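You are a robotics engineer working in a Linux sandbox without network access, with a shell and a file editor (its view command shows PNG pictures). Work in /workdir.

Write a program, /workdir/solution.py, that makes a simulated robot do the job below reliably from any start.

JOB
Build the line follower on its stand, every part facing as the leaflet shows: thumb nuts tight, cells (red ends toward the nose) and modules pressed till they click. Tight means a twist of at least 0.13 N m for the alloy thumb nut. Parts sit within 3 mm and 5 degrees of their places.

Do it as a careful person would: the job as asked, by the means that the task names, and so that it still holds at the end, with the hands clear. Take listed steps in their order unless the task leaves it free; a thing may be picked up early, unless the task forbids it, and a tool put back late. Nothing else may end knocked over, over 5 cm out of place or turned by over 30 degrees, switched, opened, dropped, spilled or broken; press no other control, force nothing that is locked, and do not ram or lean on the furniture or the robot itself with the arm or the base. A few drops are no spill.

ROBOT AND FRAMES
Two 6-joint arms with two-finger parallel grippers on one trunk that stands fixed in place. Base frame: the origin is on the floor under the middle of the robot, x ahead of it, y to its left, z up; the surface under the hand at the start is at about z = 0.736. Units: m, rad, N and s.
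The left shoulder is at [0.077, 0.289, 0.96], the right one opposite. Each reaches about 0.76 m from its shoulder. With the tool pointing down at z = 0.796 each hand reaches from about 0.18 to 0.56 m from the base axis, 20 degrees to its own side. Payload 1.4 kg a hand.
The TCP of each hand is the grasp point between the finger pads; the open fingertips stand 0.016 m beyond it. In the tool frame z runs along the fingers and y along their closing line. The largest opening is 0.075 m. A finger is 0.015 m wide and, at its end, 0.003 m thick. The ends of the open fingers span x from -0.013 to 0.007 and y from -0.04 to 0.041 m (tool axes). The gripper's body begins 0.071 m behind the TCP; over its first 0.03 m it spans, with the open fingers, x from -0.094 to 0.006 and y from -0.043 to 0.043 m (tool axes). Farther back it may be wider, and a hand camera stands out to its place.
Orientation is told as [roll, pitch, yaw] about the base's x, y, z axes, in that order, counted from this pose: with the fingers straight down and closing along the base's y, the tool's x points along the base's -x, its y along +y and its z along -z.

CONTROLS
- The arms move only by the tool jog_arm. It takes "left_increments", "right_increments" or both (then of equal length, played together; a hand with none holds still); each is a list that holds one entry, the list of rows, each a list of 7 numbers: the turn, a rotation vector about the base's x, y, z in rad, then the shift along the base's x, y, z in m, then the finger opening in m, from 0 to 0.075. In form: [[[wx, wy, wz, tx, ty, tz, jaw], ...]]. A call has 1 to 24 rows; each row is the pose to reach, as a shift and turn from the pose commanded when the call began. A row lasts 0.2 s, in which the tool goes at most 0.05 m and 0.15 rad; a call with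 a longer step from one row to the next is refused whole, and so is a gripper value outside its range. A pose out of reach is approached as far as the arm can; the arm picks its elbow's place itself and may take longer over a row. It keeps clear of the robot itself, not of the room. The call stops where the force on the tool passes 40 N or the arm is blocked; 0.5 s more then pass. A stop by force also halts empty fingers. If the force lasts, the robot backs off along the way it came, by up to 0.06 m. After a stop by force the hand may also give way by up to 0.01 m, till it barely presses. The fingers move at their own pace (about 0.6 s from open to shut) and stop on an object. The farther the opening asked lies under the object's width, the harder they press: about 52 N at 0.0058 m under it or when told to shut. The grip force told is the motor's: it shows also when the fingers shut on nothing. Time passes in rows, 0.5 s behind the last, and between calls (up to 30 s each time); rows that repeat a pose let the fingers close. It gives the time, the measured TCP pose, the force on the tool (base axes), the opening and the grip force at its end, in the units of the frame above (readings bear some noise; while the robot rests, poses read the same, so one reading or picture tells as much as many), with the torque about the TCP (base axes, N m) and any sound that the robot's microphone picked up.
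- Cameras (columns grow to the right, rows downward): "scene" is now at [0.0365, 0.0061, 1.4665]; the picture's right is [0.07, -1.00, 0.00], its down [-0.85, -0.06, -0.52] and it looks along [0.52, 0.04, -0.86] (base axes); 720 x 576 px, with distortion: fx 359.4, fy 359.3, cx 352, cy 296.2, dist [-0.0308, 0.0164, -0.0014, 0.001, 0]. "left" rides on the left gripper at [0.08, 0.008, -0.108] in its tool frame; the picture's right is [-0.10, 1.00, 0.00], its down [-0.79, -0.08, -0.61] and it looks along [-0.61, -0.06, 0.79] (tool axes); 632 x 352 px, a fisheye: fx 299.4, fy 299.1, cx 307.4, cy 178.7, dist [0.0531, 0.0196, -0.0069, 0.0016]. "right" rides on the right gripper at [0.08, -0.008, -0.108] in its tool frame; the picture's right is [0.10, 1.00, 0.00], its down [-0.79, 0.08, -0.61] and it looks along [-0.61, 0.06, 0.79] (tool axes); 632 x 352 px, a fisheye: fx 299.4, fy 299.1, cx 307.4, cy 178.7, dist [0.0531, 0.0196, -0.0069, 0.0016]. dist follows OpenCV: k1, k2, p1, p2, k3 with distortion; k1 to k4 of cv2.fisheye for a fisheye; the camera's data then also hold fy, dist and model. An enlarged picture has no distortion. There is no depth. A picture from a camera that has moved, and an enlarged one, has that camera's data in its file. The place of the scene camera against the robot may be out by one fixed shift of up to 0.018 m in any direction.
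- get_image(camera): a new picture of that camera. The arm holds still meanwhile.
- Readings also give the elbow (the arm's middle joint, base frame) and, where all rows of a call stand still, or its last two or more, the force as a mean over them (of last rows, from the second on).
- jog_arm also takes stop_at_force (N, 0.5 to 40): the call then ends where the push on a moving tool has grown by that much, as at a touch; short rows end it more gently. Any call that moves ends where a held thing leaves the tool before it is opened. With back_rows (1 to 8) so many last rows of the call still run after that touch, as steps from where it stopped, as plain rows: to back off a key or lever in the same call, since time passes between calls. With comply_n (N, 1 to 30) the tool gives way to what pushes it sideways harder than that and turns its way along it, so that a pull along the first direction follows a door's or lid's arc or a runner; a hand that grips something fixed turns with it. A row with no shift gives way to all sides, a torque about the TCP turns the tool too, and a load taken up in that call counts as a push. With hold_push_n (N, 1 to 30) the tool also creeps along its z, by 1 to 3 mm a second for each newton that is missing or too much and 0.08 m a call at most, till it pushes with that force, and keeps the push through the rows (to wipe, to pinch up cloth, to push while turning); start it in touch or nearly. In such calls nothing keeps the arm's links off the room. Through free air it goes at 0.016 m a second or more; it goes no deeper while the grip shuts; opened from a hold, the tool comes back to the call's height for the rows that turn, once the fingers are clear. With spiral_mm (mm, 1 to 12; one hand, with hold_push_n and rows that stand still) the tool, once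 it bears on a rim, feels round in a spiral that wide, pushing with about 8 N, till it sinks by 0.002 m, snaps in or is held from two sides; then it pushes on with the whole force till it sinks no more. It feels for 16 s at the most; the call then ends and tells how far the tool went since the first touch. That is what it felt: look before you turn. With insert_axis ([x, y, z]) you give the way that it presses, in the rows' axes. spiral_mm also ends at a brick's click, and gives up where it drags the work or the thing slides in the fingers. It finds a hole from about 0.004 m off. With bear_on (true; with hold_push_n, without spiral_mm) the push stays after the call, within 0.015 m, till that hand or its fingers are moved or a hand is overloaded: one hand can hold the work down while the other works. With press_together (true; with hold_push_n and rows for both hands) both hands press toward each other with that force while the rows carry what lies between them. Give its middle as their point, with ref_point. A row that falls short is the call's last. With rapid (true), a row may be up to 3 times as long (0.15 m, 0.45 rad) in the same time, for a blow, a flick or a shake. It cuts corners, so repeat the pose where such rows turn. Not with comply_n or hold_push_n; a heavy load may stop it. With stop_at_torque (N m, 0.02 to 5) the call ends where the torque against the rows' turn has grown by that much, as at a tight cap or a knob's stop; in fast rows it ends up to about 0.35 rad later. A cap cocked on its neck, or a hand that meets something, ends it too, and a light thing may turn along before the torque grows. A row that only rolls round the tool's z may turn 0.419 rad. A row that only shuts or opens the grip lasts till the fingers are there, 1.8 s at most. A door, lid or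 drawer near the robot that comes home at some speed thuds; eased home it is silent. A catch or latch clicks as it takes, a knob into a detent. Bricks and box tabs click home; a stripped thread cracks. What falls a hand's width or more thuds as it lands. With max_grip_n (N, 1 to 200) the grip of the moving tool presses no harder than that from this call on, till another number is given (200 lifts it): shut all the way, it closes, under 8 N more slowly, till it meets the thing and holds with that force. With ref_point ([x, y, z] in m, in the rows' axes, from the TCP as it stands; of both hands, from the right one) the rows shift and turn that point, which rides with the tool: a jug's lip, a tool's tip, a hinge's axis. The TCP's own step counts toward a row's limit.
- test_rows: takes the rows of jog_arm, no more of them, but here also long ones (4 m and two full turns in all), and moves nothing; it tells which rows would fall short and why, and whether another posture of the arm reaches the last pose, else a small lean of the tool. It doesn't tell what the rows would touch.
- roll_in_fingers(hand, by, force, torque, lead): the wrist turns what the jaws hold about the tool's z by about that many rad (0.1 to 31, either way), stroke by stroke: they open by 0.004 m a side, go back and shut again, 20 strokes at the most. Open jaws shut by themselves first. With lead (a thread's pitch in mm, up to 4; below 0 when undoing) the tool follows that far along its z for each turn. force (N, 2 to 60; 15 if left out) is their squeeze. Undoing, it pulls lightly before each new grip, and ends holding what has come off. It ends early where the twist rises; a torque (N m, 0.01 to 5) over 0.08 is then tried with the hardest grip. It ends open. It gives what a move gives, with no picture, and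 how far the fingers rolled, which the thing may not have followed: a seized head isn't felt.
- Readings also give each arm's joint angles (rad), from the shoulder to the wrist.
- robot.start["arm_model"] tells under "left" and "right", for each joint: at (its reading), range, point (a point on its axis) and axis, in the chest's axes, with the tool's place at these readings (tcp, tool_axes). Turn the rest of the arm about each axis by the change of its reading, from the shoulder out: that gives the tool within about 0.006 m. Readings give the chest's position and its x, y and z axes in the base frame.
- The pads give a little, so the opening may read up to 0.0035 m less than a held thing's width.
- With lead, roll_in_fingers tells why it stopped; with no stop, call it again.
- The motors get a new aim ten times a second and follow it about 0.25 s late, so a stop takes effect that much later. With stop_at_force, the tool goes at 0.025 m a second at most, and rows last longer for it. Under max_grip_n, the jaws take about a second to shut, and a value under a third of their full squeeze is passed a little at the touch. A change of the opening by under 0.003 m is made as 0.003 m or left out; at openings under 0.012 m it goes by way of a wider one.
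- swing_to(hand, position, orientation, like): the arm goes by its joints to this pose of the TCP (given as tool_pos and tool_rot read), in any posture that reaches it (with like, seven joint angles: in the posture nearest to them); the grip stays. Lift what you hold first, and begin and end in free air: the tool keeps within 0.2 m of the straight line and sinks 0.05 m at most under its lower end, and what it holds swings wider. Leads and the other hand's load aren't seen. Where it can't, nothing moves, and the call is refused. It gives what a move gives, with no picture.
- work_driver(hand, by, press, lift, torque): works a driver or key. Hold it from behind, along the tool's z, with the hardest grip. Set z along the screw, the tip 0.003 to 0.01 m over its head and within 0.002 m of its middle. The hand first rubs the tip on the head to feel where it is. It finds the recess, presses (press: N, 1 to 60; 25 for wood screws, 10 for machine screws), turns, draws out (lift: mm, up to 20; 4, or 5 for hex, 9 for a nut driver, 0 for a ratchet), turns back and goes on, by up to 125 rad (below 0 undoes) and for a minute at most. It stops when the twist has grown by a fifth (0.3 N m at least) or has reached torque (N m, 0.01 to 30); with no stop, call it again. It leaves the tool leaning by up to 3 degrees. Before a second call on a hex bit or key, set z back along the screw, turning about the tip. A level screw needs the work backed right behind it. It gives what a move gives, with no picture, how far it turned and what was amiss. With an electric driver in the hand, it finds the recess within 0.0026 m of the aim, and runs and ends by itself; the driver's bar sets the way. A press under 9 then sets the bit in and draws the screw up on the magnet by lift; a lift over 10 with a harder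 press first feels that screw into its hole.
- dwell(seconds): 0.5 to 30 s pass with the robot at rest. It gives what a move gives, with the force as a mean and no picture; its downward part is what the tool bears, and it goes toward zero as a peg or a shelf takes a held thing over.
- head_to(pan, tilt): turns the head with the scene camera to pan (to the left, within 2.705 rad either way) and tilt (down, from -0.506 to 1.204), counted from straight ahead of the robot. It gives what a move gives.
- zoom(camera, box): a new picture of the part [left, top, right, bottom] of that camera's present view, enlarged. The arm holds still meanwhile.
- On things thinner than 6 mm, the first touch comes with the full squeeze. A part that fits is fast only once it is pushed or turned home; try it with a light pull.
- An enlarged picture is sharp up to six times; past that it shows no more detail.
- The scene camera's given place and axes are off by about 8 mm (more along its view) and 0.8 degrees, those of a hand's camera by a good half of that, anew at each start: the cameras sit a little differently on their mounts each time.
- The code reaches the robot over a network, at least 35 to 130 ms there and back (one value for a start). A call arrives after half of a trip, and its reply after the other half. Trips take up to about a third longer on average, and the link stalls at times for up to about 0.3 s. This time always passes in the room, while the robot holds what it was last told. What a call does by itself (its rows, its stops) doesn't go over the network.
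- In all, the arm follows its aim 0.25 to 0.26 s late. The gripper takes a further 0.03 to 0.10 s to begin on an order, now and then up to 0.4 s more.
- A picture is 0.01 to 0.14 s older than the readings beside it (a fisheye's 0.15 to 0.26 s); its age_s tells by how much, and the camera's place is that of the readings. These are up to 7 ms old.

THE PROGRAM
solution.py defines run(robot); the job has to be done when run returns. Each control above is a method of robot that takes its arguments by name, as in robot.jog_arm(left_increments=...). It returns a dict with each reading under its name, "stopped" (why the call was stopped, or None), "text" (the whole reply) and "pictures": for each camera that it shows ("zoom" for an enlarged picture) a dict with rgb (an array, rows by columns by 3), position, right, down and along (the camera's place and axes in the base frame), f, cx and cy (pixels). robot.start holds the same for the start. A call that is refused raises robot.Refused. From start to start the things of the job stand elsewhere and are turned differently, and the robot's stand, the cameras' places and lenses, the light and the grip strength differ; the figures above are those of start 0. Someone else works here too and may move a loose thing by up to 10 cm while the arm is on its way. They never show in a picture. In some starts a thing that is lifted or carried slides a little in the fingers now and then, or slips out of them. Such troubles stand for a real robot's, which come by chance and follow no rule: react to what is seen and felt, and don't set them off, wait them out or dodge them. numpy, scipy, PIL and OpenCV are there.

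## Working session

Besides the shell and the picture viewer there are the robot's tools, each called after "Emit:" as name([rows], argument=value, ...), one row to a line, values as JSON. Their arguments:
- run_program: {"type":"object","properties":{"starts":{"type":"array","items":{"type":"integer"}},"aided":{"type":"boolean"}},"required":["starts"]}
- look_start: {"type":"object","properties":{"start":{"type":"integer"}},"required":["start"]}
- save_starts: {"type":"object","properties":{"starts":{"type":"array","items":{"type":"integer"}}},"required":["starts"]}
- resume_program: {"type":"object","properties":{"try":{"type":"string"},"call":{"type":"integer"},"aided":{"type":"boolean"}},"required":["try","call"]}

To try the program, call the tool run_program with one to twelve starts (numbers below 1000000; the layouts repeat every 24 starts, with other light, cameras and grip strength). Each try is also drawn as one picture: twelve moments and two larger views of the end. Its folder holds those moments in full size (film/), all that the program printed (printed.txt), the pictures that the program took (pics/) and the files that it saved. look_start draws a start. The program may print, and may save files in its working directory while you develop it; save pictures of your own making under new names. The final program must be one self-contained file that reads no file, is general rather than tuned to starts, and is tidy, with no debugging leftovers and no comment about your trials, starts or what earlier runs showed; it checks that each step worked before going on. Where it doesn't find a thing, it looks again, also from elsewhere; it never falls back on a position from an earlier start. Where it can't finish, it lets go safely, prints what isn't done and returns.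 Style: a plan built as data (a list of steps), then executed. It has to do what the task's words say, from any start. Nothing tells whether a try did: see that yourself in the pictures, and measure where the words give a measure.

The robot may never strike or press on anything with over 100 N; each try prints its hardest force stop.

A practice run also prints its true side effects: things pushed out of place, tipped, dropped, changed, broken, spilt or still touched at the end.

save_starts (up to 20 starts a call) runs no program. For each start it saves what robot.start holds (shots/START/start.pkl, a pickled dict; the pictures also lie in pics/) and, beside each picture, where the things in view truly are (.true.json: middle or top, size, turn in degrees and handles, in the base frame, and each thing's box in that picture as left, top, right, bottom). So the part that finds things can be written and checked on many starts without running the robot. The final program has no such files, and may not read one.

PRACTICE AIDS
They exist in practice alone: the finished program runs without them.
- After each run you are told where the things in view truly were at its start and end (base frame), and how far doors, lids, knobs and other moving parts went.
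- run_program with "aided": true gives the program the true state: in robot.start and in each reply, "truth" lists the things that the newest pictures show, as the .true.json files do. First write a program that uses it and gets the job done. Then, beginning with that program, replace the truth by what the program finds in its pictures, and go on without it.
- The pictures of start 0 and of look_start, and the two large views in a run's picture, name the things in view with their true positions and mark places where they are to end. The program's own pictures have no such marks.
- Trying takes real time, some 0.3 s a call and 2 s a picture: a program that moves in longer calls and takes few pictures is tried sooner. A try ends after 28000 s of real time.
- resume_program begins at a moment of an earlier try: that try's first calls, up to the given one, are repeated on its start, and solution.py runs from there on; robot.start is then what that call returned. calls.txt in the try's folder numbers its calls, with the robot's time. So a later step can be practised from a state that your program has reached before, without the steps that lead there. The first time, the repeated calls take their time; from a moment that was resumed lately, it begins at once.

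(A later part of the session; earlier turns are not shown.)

```bash
cd /workdir; for s in 192 193 194 195 196 197 198 199; do echo "== $s: $(cat runs/076_start$s/printed.txt | head -5)"; done; ls pics | head -100; cat dev/src/c_kit.py
```

```text
== 192: 
== 193: 
== 194: 
== 195: 
== 196: 
== 197: 
== 198: 
== 199: 
m1.png
m2.png
# ----------------------------------------------------------------------------
# The kit (mm). The board's frame has its origin under the middle of the chassis,
# x toward the tail, y away from the robot and z up from the board's top.
# ----------------------------------------------------------------------------

BOARD_LOW, BOARD_HIGH = np.array([-428.5, -129.8]) * MM, np.array([430.7, 359.2]) * MM
TABLE = -12 * MM
PLATE = 24
SOCKET_BASE = 2.5
SOCKETS = {"line sensor": (11, 18), "range sensor": (11, 24), "buzzer": (11, 13),
           "driver": (15.2, 20), "controller": (15.2, 38)}
SIDES = (-1, 1)


def over_board(points):
    return np.all((points[..., :2] > BOARD_LOW) & (points[..., :2] < BOARD_HIGH), axis=-1)


def socket(kind, x, y, z):
    spacing, length = SOCKETS[kind]
    rows = [block(x + side * spacing / 2, y, 2.54, length, z, z + SOCKET_BASE, "black") for side in SIDES]
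    return rows + [block(x, y, spacing - 3.7, 0.7 * length, z, z + 6, "black")]


def stud(x, low, high):
    return [rod("z", x, 0, 2.5, low, high - 0.8, "steel", sides=12),
            rod("z", x, 0, 2.5, high - 0.8, high, "white", sides=12, taper=0.68)]


def chassis():
    z = PLATE
    pieces = [block(-98, 0, 72, 92, z - 4, z, "grey"), block(16, 0, 156, 72, z - 4, z, "grey"),
              block(114, 0, 40, 119.6, z - 4, z, "grey"), *socket("range sensor", -78.1, 0, z), *stud(114, z, 66)]
    for x in (-48, 72):
        pieces += [rod("z", x, 0, 6.55, z, 54, "brass", sides=6, phase=np.pi / 6), *stud(x, 54, 68)]
    for side in SIDES:
        y = 17.5 * side
        pieces += [*socket("line sensor", -114.1, 29 * side, z),
                   block(-22.6, y, 2.9, 15.8, z, z + 16.9, "red"), block(46.6, y, 2.9, 15.8, z, z + 16.9, "black"),
                   block(12, y, 50, 8, z, z + 1.9, "black"),
                   block(-32.3, y + 0.8, 8, 1.85, z, z + 0.2, "pink"),
                   block(-32.3, y + 0.8, 1.85, 8, z, z + 0.2, "pink"),
                   block(114, 6.35 * side, 33.8, 2.4, z, z + 12.3, "grey"),
                   block(114, 60.9 * side, 33.8, 1.9, z, z + 7.5, "grey")]
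        for other in SIDES:
            pieces += [block(x, y + 11.1 * other, 5.8, 2.8, z, z + 11.9, "black") for x in (-12, 36)]
            pieces += [block(114 + 15 * other, 34 * side, 3.9, 43.9, z, z + 14.3, "grey"),
                       block(114 + 11.25 * other, 4.3 * side, 3.3, 6.3, z, z + 30.8, "grey")]
    return pieces


def leaflet():
    foot = np.array([157.5, 5.3])
    up, back = np.array([0.497, 0.868]) * 283, np.array([0.868, -0.497]) * 2
    return prism("x", [foot, foot + back, foot + back + up, foot + up], -209.2, 211, "white")


def bench():
    """The board with all that is fixed to it."""
    middle, size = (BOARD_LOW + BOARD_HIGH) / 2 / MM, (BOARD_HIGH - BOARD_LOW) / MM
    pieces = [block(*middle, *size, -12, 0, "wood"), block(0, 7, 1260, 785, -40, -12, "table", edges=False),
              leaflet(), block(1, -114, 120, 16, 0, 0.3, "white"),
              block(-72, 0, 76, 80, 0, PLATE - 4, "cream"), block(98, 0, 64, 80, 0, PLATE - 4, "cream")]
    for side in SIDES:
        pieces += [block(x, 39.8 * side, 17.4, 6.4, 0, 27.8, "cream") for x in (-52.9, 84.7)]
        pieces += [block(-394, -20 + 22 * side, 32, 7.8, 0, 12, "wood"),
                   block(271.2 + 40 * side, 65, 8, 44, 0, 12, "wood")]
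        pieces += [block(x + 15.7 * side, 24.8, 6.6, 43, 0, 26.7, "cream") for x in (-317.1, -217.1)]
        pieces += [block(x, -70 + 11.1 * side, 6, 2.8, 0, 6.2, "cream") for x in (-338.5, -298.5, -228.5, -188.5)]
    return pieces + [block(x, 24.8, 31, 43, 0, 20, "cream") for x in (-317.1, -217.1)]


def drive_unit():
    """Its origin is on the axis at the motor's inner end; the wheel lies toward -y."""
    return [rod("y", 0, 0, 12.3, -4.5, 0, "black"), rod("y", 0, 0, 12.3, -30.4, -4.5, "white"),
            rod("y", 0, 0, 12.3, -50.6, -30.4, "yellow"),
            rod("y", 0, 0, 2, -57.5, -50.6, "steel", sides=8, edges=False),
            rod("y", 0, 0, 30.05, -61.5, -57.5, "black", sides=36, taper=0.962),
            rod("y", 0, 0, 30.05, -61.5, -65.5, "black", sides=36, taper=0.962),
            rod("y", 0, 0, 25, -65.52, -57.48, "yellow", sides=36)]


def clamp_bar():
    return [block(0, 0, 18, 84, 0, 6, "red"), rod("z", 0, 0, 3.3, -0.02, 6.02, "maroon", sides=16)]


def thumb_nut():
    return [rod("z", 0, 0, 8.75, 3, 12, "steel"), rod("z", 0, 0, 5.55, 0, 3, "steel"),
            rod("z", 0, 0, 2.75, -0.02, 12.02, "bore", sides=16)]


def cell():
    return [rod("x", 0, 0, 9, -23.6, 32.5, "green"), rod("x", 0, 0, 9, -31.3, -23.6, "red"),
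            rod("x", 0, 0, 3.9, -33, -31.3, "steel", sides=12)]


def deck():
    return [block(0, 0, 148, 58, 0, 3, "white"), block(0, 0, 110, 20, 0.02, 1, "white", edges=False),
            *[rod("z", 60 * side, 0, 3.2, -0.02, 3.02, "bore", sides=16) for side in SIDES],
            *socket("buzzer", -31, 0, 3), *socket("driver", -2, 0, 3), *socket("controller", 29, 0, 3),
            prism("z", [(-71.2, -20.8), (-62, -26.8), (-62, -14.8)], 3, 3.05, "red"),
            block(-55.5, -20.8, 13, 4.8, 3, 3.05, "red")]


def module(kind, width, length, colour):
    """A circuit board, 8.5 to 10.1 mm high, on two socket strips."""
    spacing, strip = SOCKETS[kind]
    return [block(0, 0, width, length, 8.5, 10.1, colour),
            *[block(side * spacing / 2, 0, 2.54, strip, 0, 8.5, "black") for side in SIDES]]


def line_sensor():
    return [*module("line sensor", 16, 24, "purple"), block(0, 0, 7, 9, 10.1, 14.1, "black"),
            *[block(0, 8.6 * side, 5, 2, 10.1, 11.3, "white") for side in SIDES]]


def controller():
    return [*module("controller", 18, 45, "blue"), block(0, 3.1, 8.6, 8.6, 10.1, 11.1, "black"),
            block(0, 14.4, 4, 3, 10.1, 12.1, "white"), block(0, -19.5, 8, 8, 10.1, 13.6, "steel")]


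def driver():
    return [*module("driver", 20, 28, "red"), block(0, -4, 8, 7, 10.1, 11.2, "black"),
            block(0, 9.1, 16, 7, 10.1, 18, "green")]


def buzzer():
    return [*module("buzzer", 16, 16, "orange"), rod("z", 0, 0, 6, 10.1, 18.1, "black"),
            rod("z", 0, 0, 1, 18.1, 18.2, "white", sides=8)]


def range_sensor():
    return [*module("range sensor", 16, 28, "teal"), block(3.9, 0, 1.6, 45, 10.1, 30.9, "teal"),
            *[rod("x", 13 * side, 20.5, 8, -8.2, 3.1, "steel") for side in SIDES]]


SOLIDS = {"drive unit": Solid(drive_unit()), "clamp bar": Solid(clamp_bar()), "thumb nut": Solid(thumb_nut()),
          "cell": Solid(cell()), "deck": Solid(deck()), "buzzer": Solid(buzzer()), "driver": Solid(driver()),
          "controller": Solid(controller()), "range sensor": Solid(range_sensor()), "line sensor": Solid(line_sensor())}
BENCH, CHASSIS = Solid(bench()), Solid(chassis())

# The parts that wait on rests of the bench, and where the rests hold them.
RESTS = [("drive unit", shift(-0.2171, 0.0504, 0.0325)), ("drive unit", shift(-0.3171, 0.0504, 0.0325)),
         ("clamp bar", shift(-0.394, -0.020, 0.012)), ("deck", shift(0.2712, 0.065, 0.012))]


LOOSE = ["cell"] * 2 + ["thumb nut"] * 3 + ["line sensor"] * 2 + ["buzzer", "driver", "controller", "range sensor"]
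WEIGHTS = {"drive unit": 0.7, "cell": 0.45, "deck": 0.35}


def spins(axis, count):
    return frame(rot_axis(axis, np.arange(count) * 2 * np.pi / count))


# The motions that leave a part looking and working the same.
SYMMETRIES = {kind: spins(2, 1) for kind in SOLIDS} | {
    "thumb nut": spins(2, 24), "cell": spins(0, 36), "drive unit": spins(1, 36),
    "line sensor": spins(2, 2), "buzzer": spins(2, 2),
    "clamp bar": np.vstack([spins(2, 2), spins(2, 2) @ frame(rot_y(np.pi), (0, 0, 0.006))])}


def overturned(kind, pose):
    """The poses in which a part looks almost the same: a nut's collar shows little."""
    return [pose @ frame(rot_x(np.pi), (0, 0, 0.012))] if kind == "thumb nut" else []


@cache
def stances(kind):
    """The turns in which a part can lie on a flat top, each with whether it lies there firmly."""
    solid = SOLIDS[kind]
    masses = [ConvexHull(piece.corners).volume for piece in solid.pieces]
    corners = solid.corners - np.average([piece.corners.mean(0) for piece in solid.pieces], axis=0, weights=masses)
    around = rot_z(np.arange(24) * np.pi / 12)
    slack = (0.12 if len(SYMMETRIES[kind]) > 4 else 0.01) * MM
    downs, found = [], []
    for down in sorted(ConvexHull(corners).equations[:, :3], key=lambda down: np.max(corners @ down)):
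        R = rot_between(down, -UP)
        heights = [-np.min(corners @ R.T @ (around @ rot_x(tip)[2]).T, axis=0).max() for tip in np.arange(21) * DEG]
        known = any(np.max(SYMMETRIES[kind][:, :3, :3] @ other @ down) > np.cos(9 * DEG) for other in downs)
        if not known and min(heights[:9]) > heights[0] - slack:
            downs.append(down)
            found.append((R, min(heights) > heights[0] - slack))
    return found


def headings(kind, R, spacing):
    """A stance turned about the vertical in even steps, as far as that makes a difference."""
    same = sum(norm(R @ S[:3, :3] @ R.T @ UP - UP) < 0.01 for S in SYMMETRIES[kind])
    return rot_z(np.arange(0, 2 * np.pi / same - 0.01, spacing)) @ R


def settled(kind, R):
    """The turn that a part takes on when it is left to itself on a flat top."""
    ups = np.array([S[:3, :3] @ stance[2] for stance, _ in stances(kind) for S in SYMMETRIES[kind]])
    return rot_between(R @ ups[np.argmax(ups @ R[2])], UP) @ R


# Sections of a finger: z, the span of x, and the span of y outward from the pad (tool axes).
FINGER = [(16, -4.5, 3, 0.5, 2.3), (14.7, -6, 6.2, -0.05, 2.75), (-12, -28, 6.2, 0.45, 7.55),
          (-26.3, -40, 6.4, 1.5, 13.35), (-47.7, -62.7, 6.6, 2.8, 22.1), (-53.8, -86, 6.6, 3.75, 24.8),
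          (-62.8, -93.6, 6.6, 5, 24.6)]


def gripper(opening):
    """The fingers and the body of a hand; only the front of the fingers has edges to be fitted."""
    def ring(side, z, x0, x1, y0, y1):
        return [(x, side * (y + opening / MM / 2), z) for x, y in ((x0, y0), (x1, y0), (x1, y1), (x0, y1))]
    return Solid([Piece(np.array(ring(side, *a) + ring(side, *b)) * MM, "finger", edges=b[0] > -50)
                  for side in SIDES for a, b in zip(FINGER, FINGER[1:])]
                 + [block(-45, 0, 96, 96, -100, -58, "finger", edges=False),
                    block(-44, 0, 62, 62, -200, -100, "finger", edges=False)])
```

View /workdir/runs/076_start194/film.png

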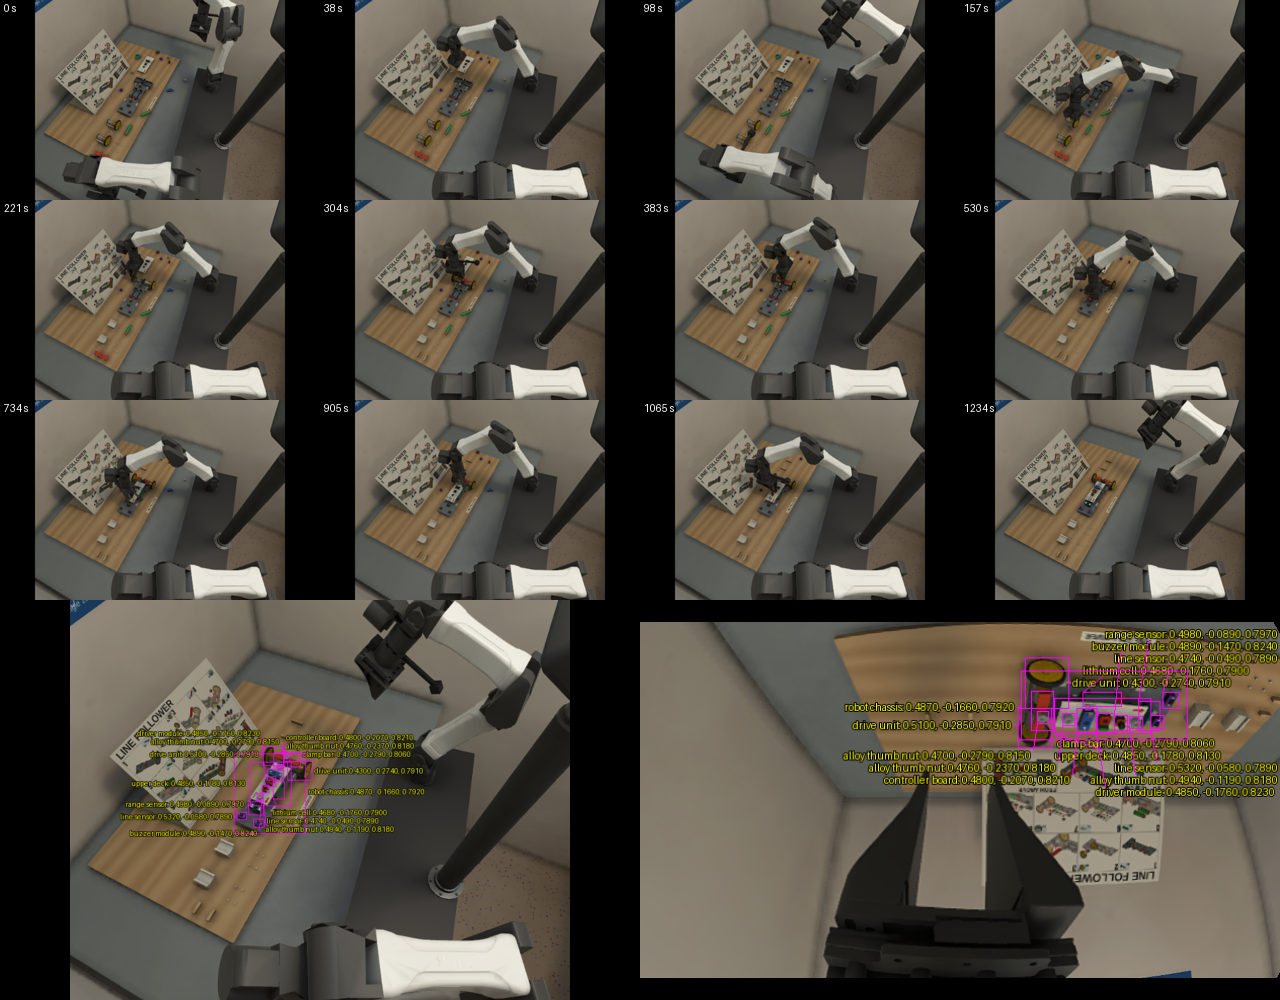

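Emit:
run_program(starts=[200,201,202,203,204,205,206,207])

```text
start 200: the program ran to its end; ended at 1815 s after 978 calls; force stops 0; side effects: none; picture: runs/077_start200/film.png
truly, at the start (base frame, m): drive unit middle [0.507, 0.421, 0.777], turned -84.0 degrees; drive unit middle [0.517, 0.321, 0.777], turned -84.0 degrees; clamp bar middle [0.462, 0.493, 0.76], turned -84.0 degrees; upper deck middle [0.615, -0.159, 0.761], turned -84.0 degrees; lithium cell middle [0.426, 0.56, 0.742], turned -106.0 degrees; line sensor middle [0.491, -0.077, 0.752], turned 140.0 degrees; lithium cell middle [0.43, 0.304, 0.754], turned -84.0 degrees; line sensor middle [0.674, -0.166, 0.752], turned -123.0 degrees; alloy thumb nut middle [0.611, 0.192, 0.751], turned -132.0 degrees; alloy thumb nut middle [0.422, 0.131, 0.751], turned 170.0 degrees; alloy thumb nut middle [0.431, -0.101, 0.751], turned -157.0 degrees; controller board middle [0.674, -0.347, 0.739], turned 136.0 degrees; driver module middle [0.518, -0.36, 0.739], turned -53.0 degrees; buzzer module middle [0.369, 0.043, 0.742], turned 178.0 degrees; range sensor middle [0.397, -0.228, 0.741], turned 162.0 degrees
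truly, at the end (base frame, m): drive unit middle [0.575, -0.006, 0.781], turned 96.0 degrees; drive unit middle [0.493, -0.013, 0.781], turned -84.0 degrees; clamp bar middle [0.534, -0.01, 0.796], turned -86.0 degrees; upper deck middle [0.524, 0.091, 0.803], turned -84.0 degrees; lithium cell middle [0.506, 0.09, 0.78], turned -84.0 degrees; line sensor middle [0.54, 0.22, 0.778], turned 95.0 degrees; lithium cell middle [0.541, 0.094, 0.78], turned -85.0 degrees; line sensor middle [0.482, 0.214, 0.778], turned 95.0 degrees; alloy thumb nut middle [0.529, 0.032, 0.808], turned 169.0 degrees; alloy thumb nut middle [0.517, 0.152, 0.808], turned -1.0 degrees; alloy thumb nut middle [0.534, -0.01, 0.805], turned -37.0 degrees; controller board middle [0.526, 0.063, 0.811], turned -84.0 degrees; driver module middle [0.524, 0.093, 0.813], turned -86.0 degrees; buzzer module middle [0.521, 0.122, 0.813], turned 96.0 degrees; range sensor middle [0.514, 0.181, 0.787], turned -84.0 degrees

start 201: the program ran to its end; ended at 1582 s after 803 calls; force stops 0; side effects: none; picture: runs/077_start201/film.png
truly, at the start (base frame, m): drive unit middle [0.533, 0.276, 0.791], turned -90.0 degrees; drive unit middle [0.534, 0.176, 0.791], turned -90.0 degrees; clamp bar middle [0.495, 0.352, 0.774], turned -90.0 degrees; upper deck middle [0.584, -0.312, 0.775], turned -90.0 degrees; lithium cell middle [0.528, 0.426, 0.756], turned 21.0 degrees; line sensor middle [0.618, -0.117, 0.766], turned -115.0 degrees; lithium cell middle [0.633, 0.167, 0.768], turned -56.0 degrees; line sensor middle [0.636, -0.432, 0.766], turned -151.0 degrees; alloy thumb nut middle [0.562, -0.2, 0.765], turned 126.0 degrees; alloy thumb nut middle [0.406, -0.236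, 0.765], turned -30.0 degrees; alloy thumb nut middle [0.329, -0.041, 0.753], turned 143.0 degrees; controller board middle [0.42, -0.457, 0.766], turned -178.0 degrees; driver module middle [0.396, -0.147, 0.768], turned -122.0 degrees; buzzer module middle [0.651, -0.341, 0.768], turned 133.0 degrees; range sensor middle [0.382, -0.301, 0.764], turned -180.0 degrees; robot chassis middle [0.518, -0.042, 0.796], turned -90.0 degrees
truly, at the end (base frame, m): drive unit middle [0.476, -0.156, 0.795], turned -90.0 degrees; drive unit middle [0.558, -0.155, 0.795], turned 90.0 degrees; clamp bar middle [0.517, -0.155, 0.81], turned -91.0 degrees; upper deck middle [0.517, -0.054, 0.817], turned -90.0 degrees; lithium cell middle [0.535, -0.053, 0.794], turned -90.0 degrees; line sensor middle [0.546, 0.073, 0.792], turned 90.0 degrees; lithium cell middle [0.5, -0.053, 0.794], turned -89.0 degrees; line sensor middle [0.488, 0.073, 0.792], turned 90.0 degrees; alloy thumb nut middle [0.518, -0.113, 0.822], turned 99.0 degrees; alloy thumb nut middle [0.518, 0.007, 0.822], turned 74.0 degrees; alloy thumb nut middle [0.518, -0.155, 0.819], turned -108.0 degrees; controller board middle [0.517, -0.083, 0.825], turned -90.0 degrees; driver module middle [0.517, -0.052, 0.827], turned -90.0 degrees; buzzer module middle [0.517, -0.023, 0.827], turned -91.0 degrees; range sensor middle [0.517, 0.037, 0.801], turned -90.0 degrees

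start 202: the program ran to its end; ended at 1486 s after 822 calls; force stops 0; side effects: none; picture: runs/077_start202/film.png
truly, at the start (base frame, m): drive unit middle [0.466, 0.317, 0.791], turned -80.0 degrees; drive unit middle [0.483, 0.219, 0.791], turned -80.0 degrees; clamp bar middle [0.415, 0.386, 0.774], turned -80.0 degrees; upper deck middle [0.614, -0.254, 0.775], turned -80.0 degrees; lithium cell middle [0.335, 0.424, 0.764], turned 118.0 degrees; line sensor middle [0.622, -0.088, 0.766], turned -166.0 degrees; lithium cell middle [0.391, 0.139, 0.768], turned -73.0 degrees; line sensor middle [0.634, -0.387, 0.766], turned -73.0 degrees; alloy thumb nut middle [0.476, -0.202, 0.765], turned 177.0 degrees; alloy thumb nut middle [0.293, -0.031, 0.753], turned 128.0 degrees; alloy thumb nut middle [0.398, -0.051, 0.765], turned -153.0 degrees; controller board middle [0.394, -0.157, 0.763], turned 102.0 degrees; driver module middle [0.389, -0.277, 0.756], turned -24.0 degrees; buzzer module middle [0.679, -0.231, 0.768], turned 148.0 degrees; range sensor middle [0.582, -0.441, 0.755], turned 101.0 degrees; robot chassis middle [0.503, 0.002, 0.796], turned -80.0 degrees
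truly, at the end (base frame, m): drive unit middle [0.563, -0.104, 0.795], turned 100.0 degrees; drive unit middle [0.483, -0.117, 0.795], turned -80.0 degrees; clamp bar middle [0.523, -0.111, 0.81], turned -80.0 degrees; upper deck middle [0.505, -0.01, 0.817], turned -80.0 degrees; lithium cell middle [0.488, -0.013, 0.794], turned -80.0 degrees; line sensor middle [0.513, 0.119, 0.792], turned 100.0 degrees; lithium cell middle [0.523, -0.007, 0.794], turned -80.0 degrees; line sensor middle [0.455, 0.109, 0.792], turned -80.0 degrees; alloy thumb nut middle [0.523, -0.111, 0.819], turned 86.0 degrees; alloy thumb nut middle [0.495, 0.049, 0.822], turned -61.0 degrees; alloy thumb nut middle [0.516, -0.069, 0.822], turned 177.0 degrees; controller board middle [0.51, -0.038, 0.825], turned -79.0 degrees; driver module middle [0.505, -0.008, 0.827], turned -80.0 degrees; buzzer module middle [0.499, 0.021, 0.827], turned -80.0 degrees; range sensor middle [0.49, 0.079, 0.801], turned -80.0 degrees

start 203: the program ran to its end; ended at 2116 s after 1124 calls; force stops 1, the hardest at 174 N; side effects: none; picture: runs/077_start203/film.png
truly, at the start (base frame, m): drive unit middle [0.643, 0.293, 0.792], turned -101.0 degrees; drive unit middle [0.624, 0.195, 0.792], turned -101.0 degrees; clamp bar middle [0.621, 0.376, 0.775], turned -101.0 degrees; upper deck middle [0.576, -0.293, 0.776], turned -101.0 degrees; lithium cell middle [0.469, 0.245, 0.765], turned 180.0 degrees; line sensor middle [0.631, -0.162, 0.767], turned -106.0 degrees; lithium cell middle [0.535, 0.204, 0.769], turned -101.0 degrees; line sensor middle [0.399, -0.116, 0.755], turned 143.0 degrees; alloy thumb nut middle [0.487, 0.039, 0.766], turned -165.0 degrees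; alloy thumb nut middle [0.449, -0.018, 0.766], turned -130.0 degrees; alloy thumb nut middle [0.252, -0.238, 0.754], turned 53.0 degrees; controller board middle [0.424, -0.47, 0.755], turned 103.0 degrees; driver module middle [0.481, -0.253, 0.769], turned -53.0 degrees; buzzer module middle [0.535, -0.472, 0.757], turned -93.0 degrees; range sensor middle [0.367, -0.217, 0.756], turned 24.0 degrees; robot chassis middle [0.565, -0.015, 0.797], turned -101.0 degrees
truly, at the end (base frame, m): drive unit middle [0.582, -0.135, 0.796], turned 78.0 degrees; drive unit middle [0.503, -0.119, 0.796], turned -101.0 degrees; clamp bar middle [0.542, -0.127, 0.811], turned 78.0 degrees; upper deck middle [0.563, -0.026, 0.818], turned -101.0 degrees; lithium cell middle [0.58, -0.03, 0.795], turned -102.0 degrees; line sensor middle [0.616, 0.091, 0.793], turned -102.0 degrees; lithium cell middle [0.546, -0.023, 0.795], turned -102.0 degrees; line sensor middle [0.559, 0.103, 0.793], turned 79.0 degrees; alloy thumb nut middle [0.574, 0.032, 0.823], turned 96.0 degrees; alloy thumb nut middle [0.551, -0.086, 0.823], turned -145.0 degrees; alloy thumb nut middle [0.543, -0.127, 0.82], turned -9.0 degrees; controller board middle [0.557, -0.055, 0.826], turned -101.0 degrees; driver module middle [0.563, -0.024, 0.828], turned -100.0 degrees; buzzer module middle [0.569, 0.004, 0.828], turned 79.0 degrees; range sensor middle [0.58, 0.062, 0.802], turned -101.0 degrees

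start 204: the program ran to its end; ended at 1483 s after 774 calls; force stops 0; side effects: none; picture: runs/077_start204/film.png
truly, at the start (base frame, m): drive unit middle [0.47, 0.47, 0.778], turned -82.0 degrees; drive unit middle [0.484, 0.371, 0.778], turned -82.0 degrees; clamp bar middle [0.422, 0.541, 0.761], turned -82.0 degrees; upper deck middle [0.598, -0.106, 0.762], turned -82.0 degrees; lithium cell middle [0.395, 0.635, 0.743], turned 73.0 degrees; line sensor middle [0.446, -0.031, 0.753], turned -82.0 degrees; lithium cell middle [0.587, 0.363, 0.755], turned 76.0 degrees; line sensor middle [0.651, -0.199, 0.753], turned -152.0 degrees; alloy thumb nut middle [0.594, 0.145, 0.752], turned -96.0 degrees; alloy thumb nut middle [0.513, -0.158, 0.752], turned -167.0 degrees; alloy thumb nut middle [0.367, -0.098, 0.74], turned -113.0 degrees; controller board middle [0.412, -0.262, 0.749], turned -88.0 degrees; driver module middle [0.569, -0.238, 0.755], turned -52.0 degrees; buzzer module middle [0.556, -0.177, 0.755], turned -75.0 degrees; range sensor middle [0.483, -0.277, 0.754], turned -78.0 degrees; robot chassis middle [0.496, 0.154, 0.783], turned -82.0 degrees
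truly, at the end (base frame, m): drive unit middle [0.552, 0.047, 0.782], turned 98.0 degrees; drive unit middle [0.472, 0.035, 0.782], turned -82.0 degrees; clamp bar middle [0.511, 0.041, 0.797], turned -81.0 degrees; upper deck middle [0.498, 0.142, 0.804], turned -82.0 degrees; lithium cell middle [0.515, 0.145, 0.781], turned -83.0 degrees; line sensor middle [0.508, 0.271, 0.78], turned -82.0 degrees; lithium cell middle [0.48, 0.14, 0.781], turned -82.0 degrees; line sensor middle [0.451, 0.263, 0.78], turned 98.0 degrees; alloy thumb nut middle [0.489, 0.202, 0.809], turned -38.0 degrees; alloy thumb nut middle [0.506, 0.083, 0.809], turned -139.0 degrees; alloy thumb nut middle [0.512, 0.041, 0.806], turned -145.0 degrees; controller board middle [0.501, 0.113, 0.812], turned -83.0 degrees; driver module middle [0.497, 0.144, 0.814], turned -81.0 degrees; buzzer module middle [0.494, 0.173, 0.815], turned -82.0 degrees; range sensor middle [0.485, 0.231, 0.788], turned -82.0 degrees

start 205: the program ran to its end; ended at 1564 s after 845 calls; force stops 0; side effects: none; picture: runs/077_start205/film.png
truly, at the start (base frame, m): drive unit middle [0.625, 0.2, 0.79], turned -101.0 degrees; drive unit middle [0.605, 0.102, 0.79], turned -101.0 degrees; clamp bar middle [0.603, 0.283, 0.773], turned -101.0 degrees; upper deck middle [0.555, -0.385, 0.774], turned -101.0 degrees; lithium cell middle [0.437, -0.033, 0.767], turned -89.0 degrees; line sensor middle [0.434, -0.283, 0.765], turned 94.0 degrees; lithium cell middle [0.512, 0.088, 0.767], turned 65.0 degrees; line sensor middle [0.359, -0.152, 0.753], turned 131.0 degrees; alloy thumb nut middle [0.566, -0.287, 0.764], turned 103.0 degrees; alloy thumb nut middle [0.475,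 -0.408, 0.764], turned 96.0 degrees; alloy thumb nut middle [0.387, -0.556, 0.752], turned -94.0 degrees; controller board middle [0.507, -0.573, 0.752], turned -89.0 degrees; driver module middle [0.317, -0.515, 0.755], turned -116.0 degrees; buzzer module middle [0.368, -0.363, 0.767], turned 140.0 degrees; range sensor middle [0.337, -0.266, 0.754], turned 88.0 degrees; robot chassis middle [0.545, -0.107, 0.795], turned -101.0 degrees
truly, at the end (base frame, m): drive unit middle [0.563, -0.227, 0.794], turned 79.0 degrees; drive unit middle [0.483, -0.211, 0.794], turned -102.0 degrees; clamp bar middle [0.522, -0.219, 0.809], turned 78.0 degrees; upper deck middle [0.543, -0.12, 0.816], turned -101.0 degrees; lithium cell middle [0.56, -0.122, 0.793], turned -102.0 degrees; line sensor middle [0.596, -0.001, 0.791], turned 79.0 degrees; lithium cell middle [0.525, -0.115, 0.793], turned -101.0 degrees; line sensor middle [0.539, 0.01, 0.791], turned -102.0 degrees; alloy thumb nut middle [0.531, -0.178, 0.821], turned 81.0 degrees; alloy thumb nut middle [0.554, -0.06, 0.821], turned 106.0 degrees; alloy thumb nut middle [0.522, -0.219, 0.818], turned 163.0 degrees; controller board middle [0.536, -0.148, 0.824], turned -102.0 degrees; driver module middle [0.543, -0.118, 0.826], turned -101.0 degrees; buzzer module middle [0.549, -0.089, 0.827], turned 79.0 degrees; range sensor middle [0.56, -0.031, 0.8], turned -101.0 degrees

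start 206: the program ran to its end; ended at 1477 s after 803 calls; force stops 0; side effects: none; picture: runs/077_start206/film.png
truly, at the start (base frame, m): drive unit middle [0.53, 0.259, 0.783], turned -92.0 degrees; drive unit middle [0.526, 0.159, 0.783], turned -92.0 degrees; clamp bar middle [0.495, 0.337, 0.765], turned -92.0 degrees; upper deck middle [0.555, -0.331, 0.767], turned -92.0 degrees; lithium cell middle [0.611, 0.275, 0.759], turned 99.0 degrees; line sensor middle [0.614, -0.244, 0.757], turned 73.0 degrees; lithium cell middle [0.437, 0.154, 0.759], turned -92.0 degrees; line sensor middle [0.396, -0.292, 0.757], turned 2.0 degrees; alloy thumb nut middle [0.407, -0.125, 0.756], turned -168.0 degrees; alloy thumb nut middle [0.324, -0.164, 0.744], turned -118.0 degrees; alloy thumb nut middle [0.64, -0.312, 0.756], turned 157.0 degrees; controller board middle [0.408, -0.48, 0.757], turned 136.0 degrees; driver module middle [0.491, -0.466, 0.759], turned -48.0 degrees; buzzer module middle [0.335, -0.313, 0.747], turned -156.0 degrees; range sensor middle [0.547, -0.506, 0.751], turned -90.0 degrees; robot chassis middle [0.5, -0.057, 0.787], turned -92.0 degrees
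truly, at the end (base frame, m): drive unit middle [0.537, -0.172, 0.787], turned 88.0 degrees; drive unit middle [0.456, -0.17, 0.786], turned -92.0 degrees; clamp bar middle [0.497, -0.171, 0.802], turned 88.0 degrees; upper deck middle [0.5, -0.07, 0.809], turned -92.0 degrees; lithium cell middle [0.482, -0.068, 0.785], turned -92.0 degrees; line sensor middle [0.475, 0.058, 0.784], turned 88.0 degrees; lithium cell middle [0.517, -0.07, 0.785], turned -91.0 degrees; line sensor middle [0.532, 0.056, 0.784], turned 87.0 degrees; alloy thumb nut middle [0.501, -0.009, 0.813], turned -154.0 degrees; alloy thumb nut middle [0.496, -0.171, 0.811], turned 57.0 degrees; alloy thumb nut middle [0.498, -0.129, 0.813], turned 99.0 degrees; controller board middle [0.498, -0.099, 0.817], turned -92.0 degrees; driver module middle [0.5, -0.068, 0.819], turned -92.0 degrees; buzzer module middle [0.501, -0.039, 0.819], turned -91.0 degrees; range sensor middle [0.502, 0.021, 0.792], turned -91.0 degrees

start 207: the program ran to its end; ended at 1559 s after 848 calls; force stops 0; side effects: none; picture: runs/077_start207/film.png
truly, at the start (base frame, m): drive unit middle [0.491, 0.499, 0.782], turned -78.0 degrees; drive unit middle [0.511, 0.401, 0.782], turned -78.0 degrees; clamp bar middle [0.439, 0.567, 0.765], turned -79.0 degrees; upper deck middle [0.654, -0.068, 0.766], turned -79.0 degrees; lithium cell middle [0.357, 0.483, 0.759], turned -9.0 degrees; line sensor middle [0.535, 0.001, 0.757], turned -174.0 degrees; lithium cell middle [0.426, 0.376, 0.759], turned -79.0 degrees; line sensor middle [0.482, -0.147, 0.757], turned -15.0 degrees; alloy thumb nut middle [0.635, 0.154, 0.756], turned -15.0 degrees; alloy thumb nut middle [0.374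, -0.043, 0.744], turned -6.0 degrees; alloy thumb nut middle [0.496, -0.276, 0.746], turned -7.0 degrees; controller board middle [0.632, -0.287, 0.745], turned -133.0 degrees; driver module middle [0.697, -0.238, 0.747], turned 9.0 degrees; buzzer module middle [0.743, -0.08, 0.759], turned -48.0 degrees; range sensor middle [0.431, -0.01, 0.751], turned -170.0 degrees; robot chassis middle [0.537, 0.185, 0.787], turned -79.0 degrees
truly, at the end (base frame, m): drive unit middle [0.599, 0.081, 0.786], turned 102.0 degrees; drive unit middle [0.519, 0.064, 0.786], turned -78.0 degrees; clamp bar middle [0.558, 0.073, 0.801], turned -77.0 degrees; upper deck middle [0.539, 0.173, 0.808], turned -79.0 degrees; lithium cell middle [0.522, 0.169, 0.785], turned -78.0 degrees; line sensor middle [0.542, 0.302, 0.783], turned 100.0 degrees; lithium cell middle [0.556, 0.176, 0.785], turned -79.0 degrees; line sensor middle [0.486, 0.291, 0.783], turned -79.0 degrees; alloy thumb nut middle [0.527, 0.232, 0.813], turned -33.0 degrees; alloy thumb nut middle [0.559, 0.073, 0.81], turned -36.0 degrees; alloy thumb nut middle [0.551, 0.114, 0.813], turned 173.0 degrees; controller board middle [0.544, 0.144, 0.816], turned -78.0 degrees; driver module middle [0.539, 0.175, 0.818], turned -79.0 degrees; buzzer module middle [0.533, 0.203, 0.818], turned -79.0 degrees; range sensor middle [0.521, 0.261, 0.792], turned -78.0 degrees
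```

```bash
cd /workdir; for s in 200 201 202 203 204 205 206 207; do echo "== $s: $(cat runs/077_start$s/printed.txt | head -5)"; done; grep -n -v -E "s (jog_arm|zoom|swing_to|get_image)$" runs/077_start203/calls.txt | head; grep swing_to runs/077_start203/calls.txt | tr '\n' ';'; ls runs/077_start203/pics | wc -l; ls runs/077_start203/pics | tail -4; cat dev/bycall.py; cat dev/harness.py
```

```text
== 200: 
== 201: 
== 202: 
== 203: 
== 204: 
== 205: 
== 206: 
== 207: 
8 8.1 s swing_to;10 11.0 s swing_to;28 58.9 s swing_to;50 117.7 s swing_to;70 166.9 s swing_to;130 279.3 s swing_to;159 324.3 s swing_to;184 362.9 s swing_to;287 571.7 s swing_to;317 619.5 s swing_to;333 674.4 s swing_to;415 797.3 s swing_to;448 849.1 s swing_to;473 884.8 s swing_to;604 1164.5 s swing_to;751 1453.0 s swing_to;783 1517.8 s swing_to;851 1633.2 s swing_to;855 1649.0 s swing_to;876 1681.7 s swing_to;1015 1923.4 s swing_to;1084 2052.3 s swing_to;1099 2076.1 s swing_to;1123 2114.4 s swing_to;576
994_zoom.json
994_zoom.png
995_zoom.json
995_zoom.png
import sys,cv2,numpy as np,glob
run=sys.argv[1]; size=int(sys.argv[2]); ims=[]
calls=[int(l.split()[0]) for l in open(f'/workdir/runs/{run}/calls.txt') if 'zoom' in l]
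pics=sorted(glob.glob(f'/workdir/runs/{run}/pics/*_zoom.png'),key=lambda f:int(f.split('/')[-1].split('_')[0]))
assert len(calls)==len(pics),(len(calls),len(pics))
want=set()
for a in sys.argv[3:]:
    lo,_,hi=a.partition('-');want|=set(range(int(lo),int(hi or lo)+1))
for n,f in zip(calls,pics):
    if n in want:
        im=cv2.imread(f); im=np.clip(im*(110/(im.mean()+5)),0,255).astype(np.uint8)
        im=cv2.resize(im,(size,size),interpolation=cv2.INTER_AREA); cv2.putText(im,str(n),(3,14),0,.5,(0,255,255),1); ims.append(im)
per=max(1,1600//size)
while len(ims)%per and len(ims)>per: ims.append(np.zeros_like(ims[0]))
cv2.imwrite('/workdir/pics/m1.png',np.vstack([np.hstack(ims[i:i+per]) for i in range(0,len(ims),per)]))

# ---- dev harness ----
import pickle, time, traceback, base64, zlib
np.set_printoptions(precision=2, suppress=True, linewidth=200)
KINDS = {'drive unit': 'drive unit', 'clamp bar': 'clamp bar', 'upper deck': 'deck', 'lithium cell': 'cell', 'line sensor': 'line sensor',
         'alloy thumb nut': 'thumb nut', 'controller board': 'controller', 'driver module': 'driver', 'buzzer module': 'buzzer', 'range sensor': 'range sensor', 'robot chassis': 'chassis', 'robot board': 'chassis'}
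class Rec:
    def __init__(s, robot):
        s.robot = robot; s.start = robot.start; s.Refused = robot.Refused; s.log = []; s.truth = robot.start.get('truth', []); s.calls = 0; s.npic = 0; s.t = 0; s.add('start', {}, robot.start)
    def add(s, n, k, r):
        e = {a: b for a, b in r.items() if a != 'pictures'}
        e['pictures'] = {c: {a: b for a, b in p.items() if a != 'rgb'} for c, p in r.get('pictures', {}).items()}
        s.log.append((n, k, e, time.time())); s.t = r.get('time', s.t)
        if r.get('truth'): s.truth = r['truth']
    def __getattr__(s, n):
        if n.startswith('__'): raise AttributeError(n)
        def f(**k):
            r = getattr(s.robot, n)(**k); s.calls += 1; s.add(n, k, r)
            return r
        return f
LOG = open('log.txt', 'w'); SHOTS = []
def say(*a, show=False):
    line = ' '.join(str(np.round(x, 2)) if isinstance(x, (float, np.ndarray, np.floating)) else str(x) for x in a)
    LOG.write(f'[{REC.calls} {REC.t:.0f}s] ' + line + '\n'); LOG.flush()
    if show: print(line)
def fmt(d): return np.r_[d[:3] / DEG, d[3:] / MM]
def true_board(truth):
    dk = [x for x in truth if x['name'] == 'upper deck'][0]; bar = [x for x in truth if x['name'] == 'clamp bar'][0]
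    a = np.array(dk['centre']); v = a - bar['centre']; R = rot_z(np.arctan2(v[1], v[0]) - np.radians(7.28)); return frame(R, a - R @ [.2712, .065, .0165])
def snap(tag, view, bodies, others=()):
    with open('snaps.pkl', 'ab') as f: f.write(dumps((REC.calls, tag, view.pose, list(bodies), list(others))))
def keep(hand, reply):
    p = dict(reply['pictures']['zoom']); p['rgb'] = cv2.imencode('.jpg', np.ascontiguousarray(p['rgb'][:, :, ::-1]), [1, 96, cv2.IMWRITE_JPEG_SAMPLING_FACTOR, cv2.IMWRITE_JPEG_SAMPLING_FACTOR_444])[1]
    open(f'v{REC.calls:04d}.pkl', 'wb').write(dumps((SHOP, hand, p)))
def dumps(state):
    import io
    class P(pickle.Pickler):
        def persistent_id(s, o):
            if o is REC: return 'robot'
            if isinstance(o, Terrain): return 'terrain'
            if isinstance(o, Solid):
                for k, v in dict(SOLIDS, CHASSIS=CHASSIS, BENCH=BENCH, WALLS=WALLS, PLINTH=PLINTH).items():
                    if o is v: return k
                return float(2 * (abs(o.corners[0, 1]) - FINGER[0][3] * MM))
    f = io.BytesIO(); P(f).dump(state); return f.getvalue()
def loads(f):
    class U(pickle.Unpickler):
        def persistent_load(s, k): return gripper(k) if isinstance(k, float) else globals().get('REC') if k == 'robot' else None if k == 'terrain' else SOLIDS.get(k) or globals()[k]
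        def find_class(s, m, n): return globals()[n] if n in globals() and isinstance(globals()[n], type) and not m.startswith('numpy') else super().find_class(m, n)
    return U(f).load()
def checkpoint(name, state): open(f'cp_{REC.calls:04d}_{name}.pkl', 'wb').write(dumps(state))
def restore(blob):
    import io
    shop = loads(io.BytesIO(zlib.decompress(base64.b64decode(blob)))); shop.bench = Terrain(shop.fixtures); shop.ground = Terrain(shop.room, shop.bench); globals()['SHOP'] = shop
    return shop
def run(robot):
    global REC
    REC = Rec(robot); REC.calls = FIRST_CALL
    import sys, types
    me = sys.modules.setdefault(__name__, types.ModuleType(__name__))
    for k, v in list(globals().items()):
        if isinstance(v, type) and not hasattr(me, k): setattr(me, k, v)
    t0 = time.time()
    try: experiment(REC)
    except Exception: print(traceback.format_exc()[-1200:]); LOG.write(traceback.format_exc())
    print('calls', REC.calls, 'sim', round(REC.t), 'real', round(time.time() - t0))
    pickle.dump(REC.log, open('log.pkl', 'wb')); LOG.close()
```

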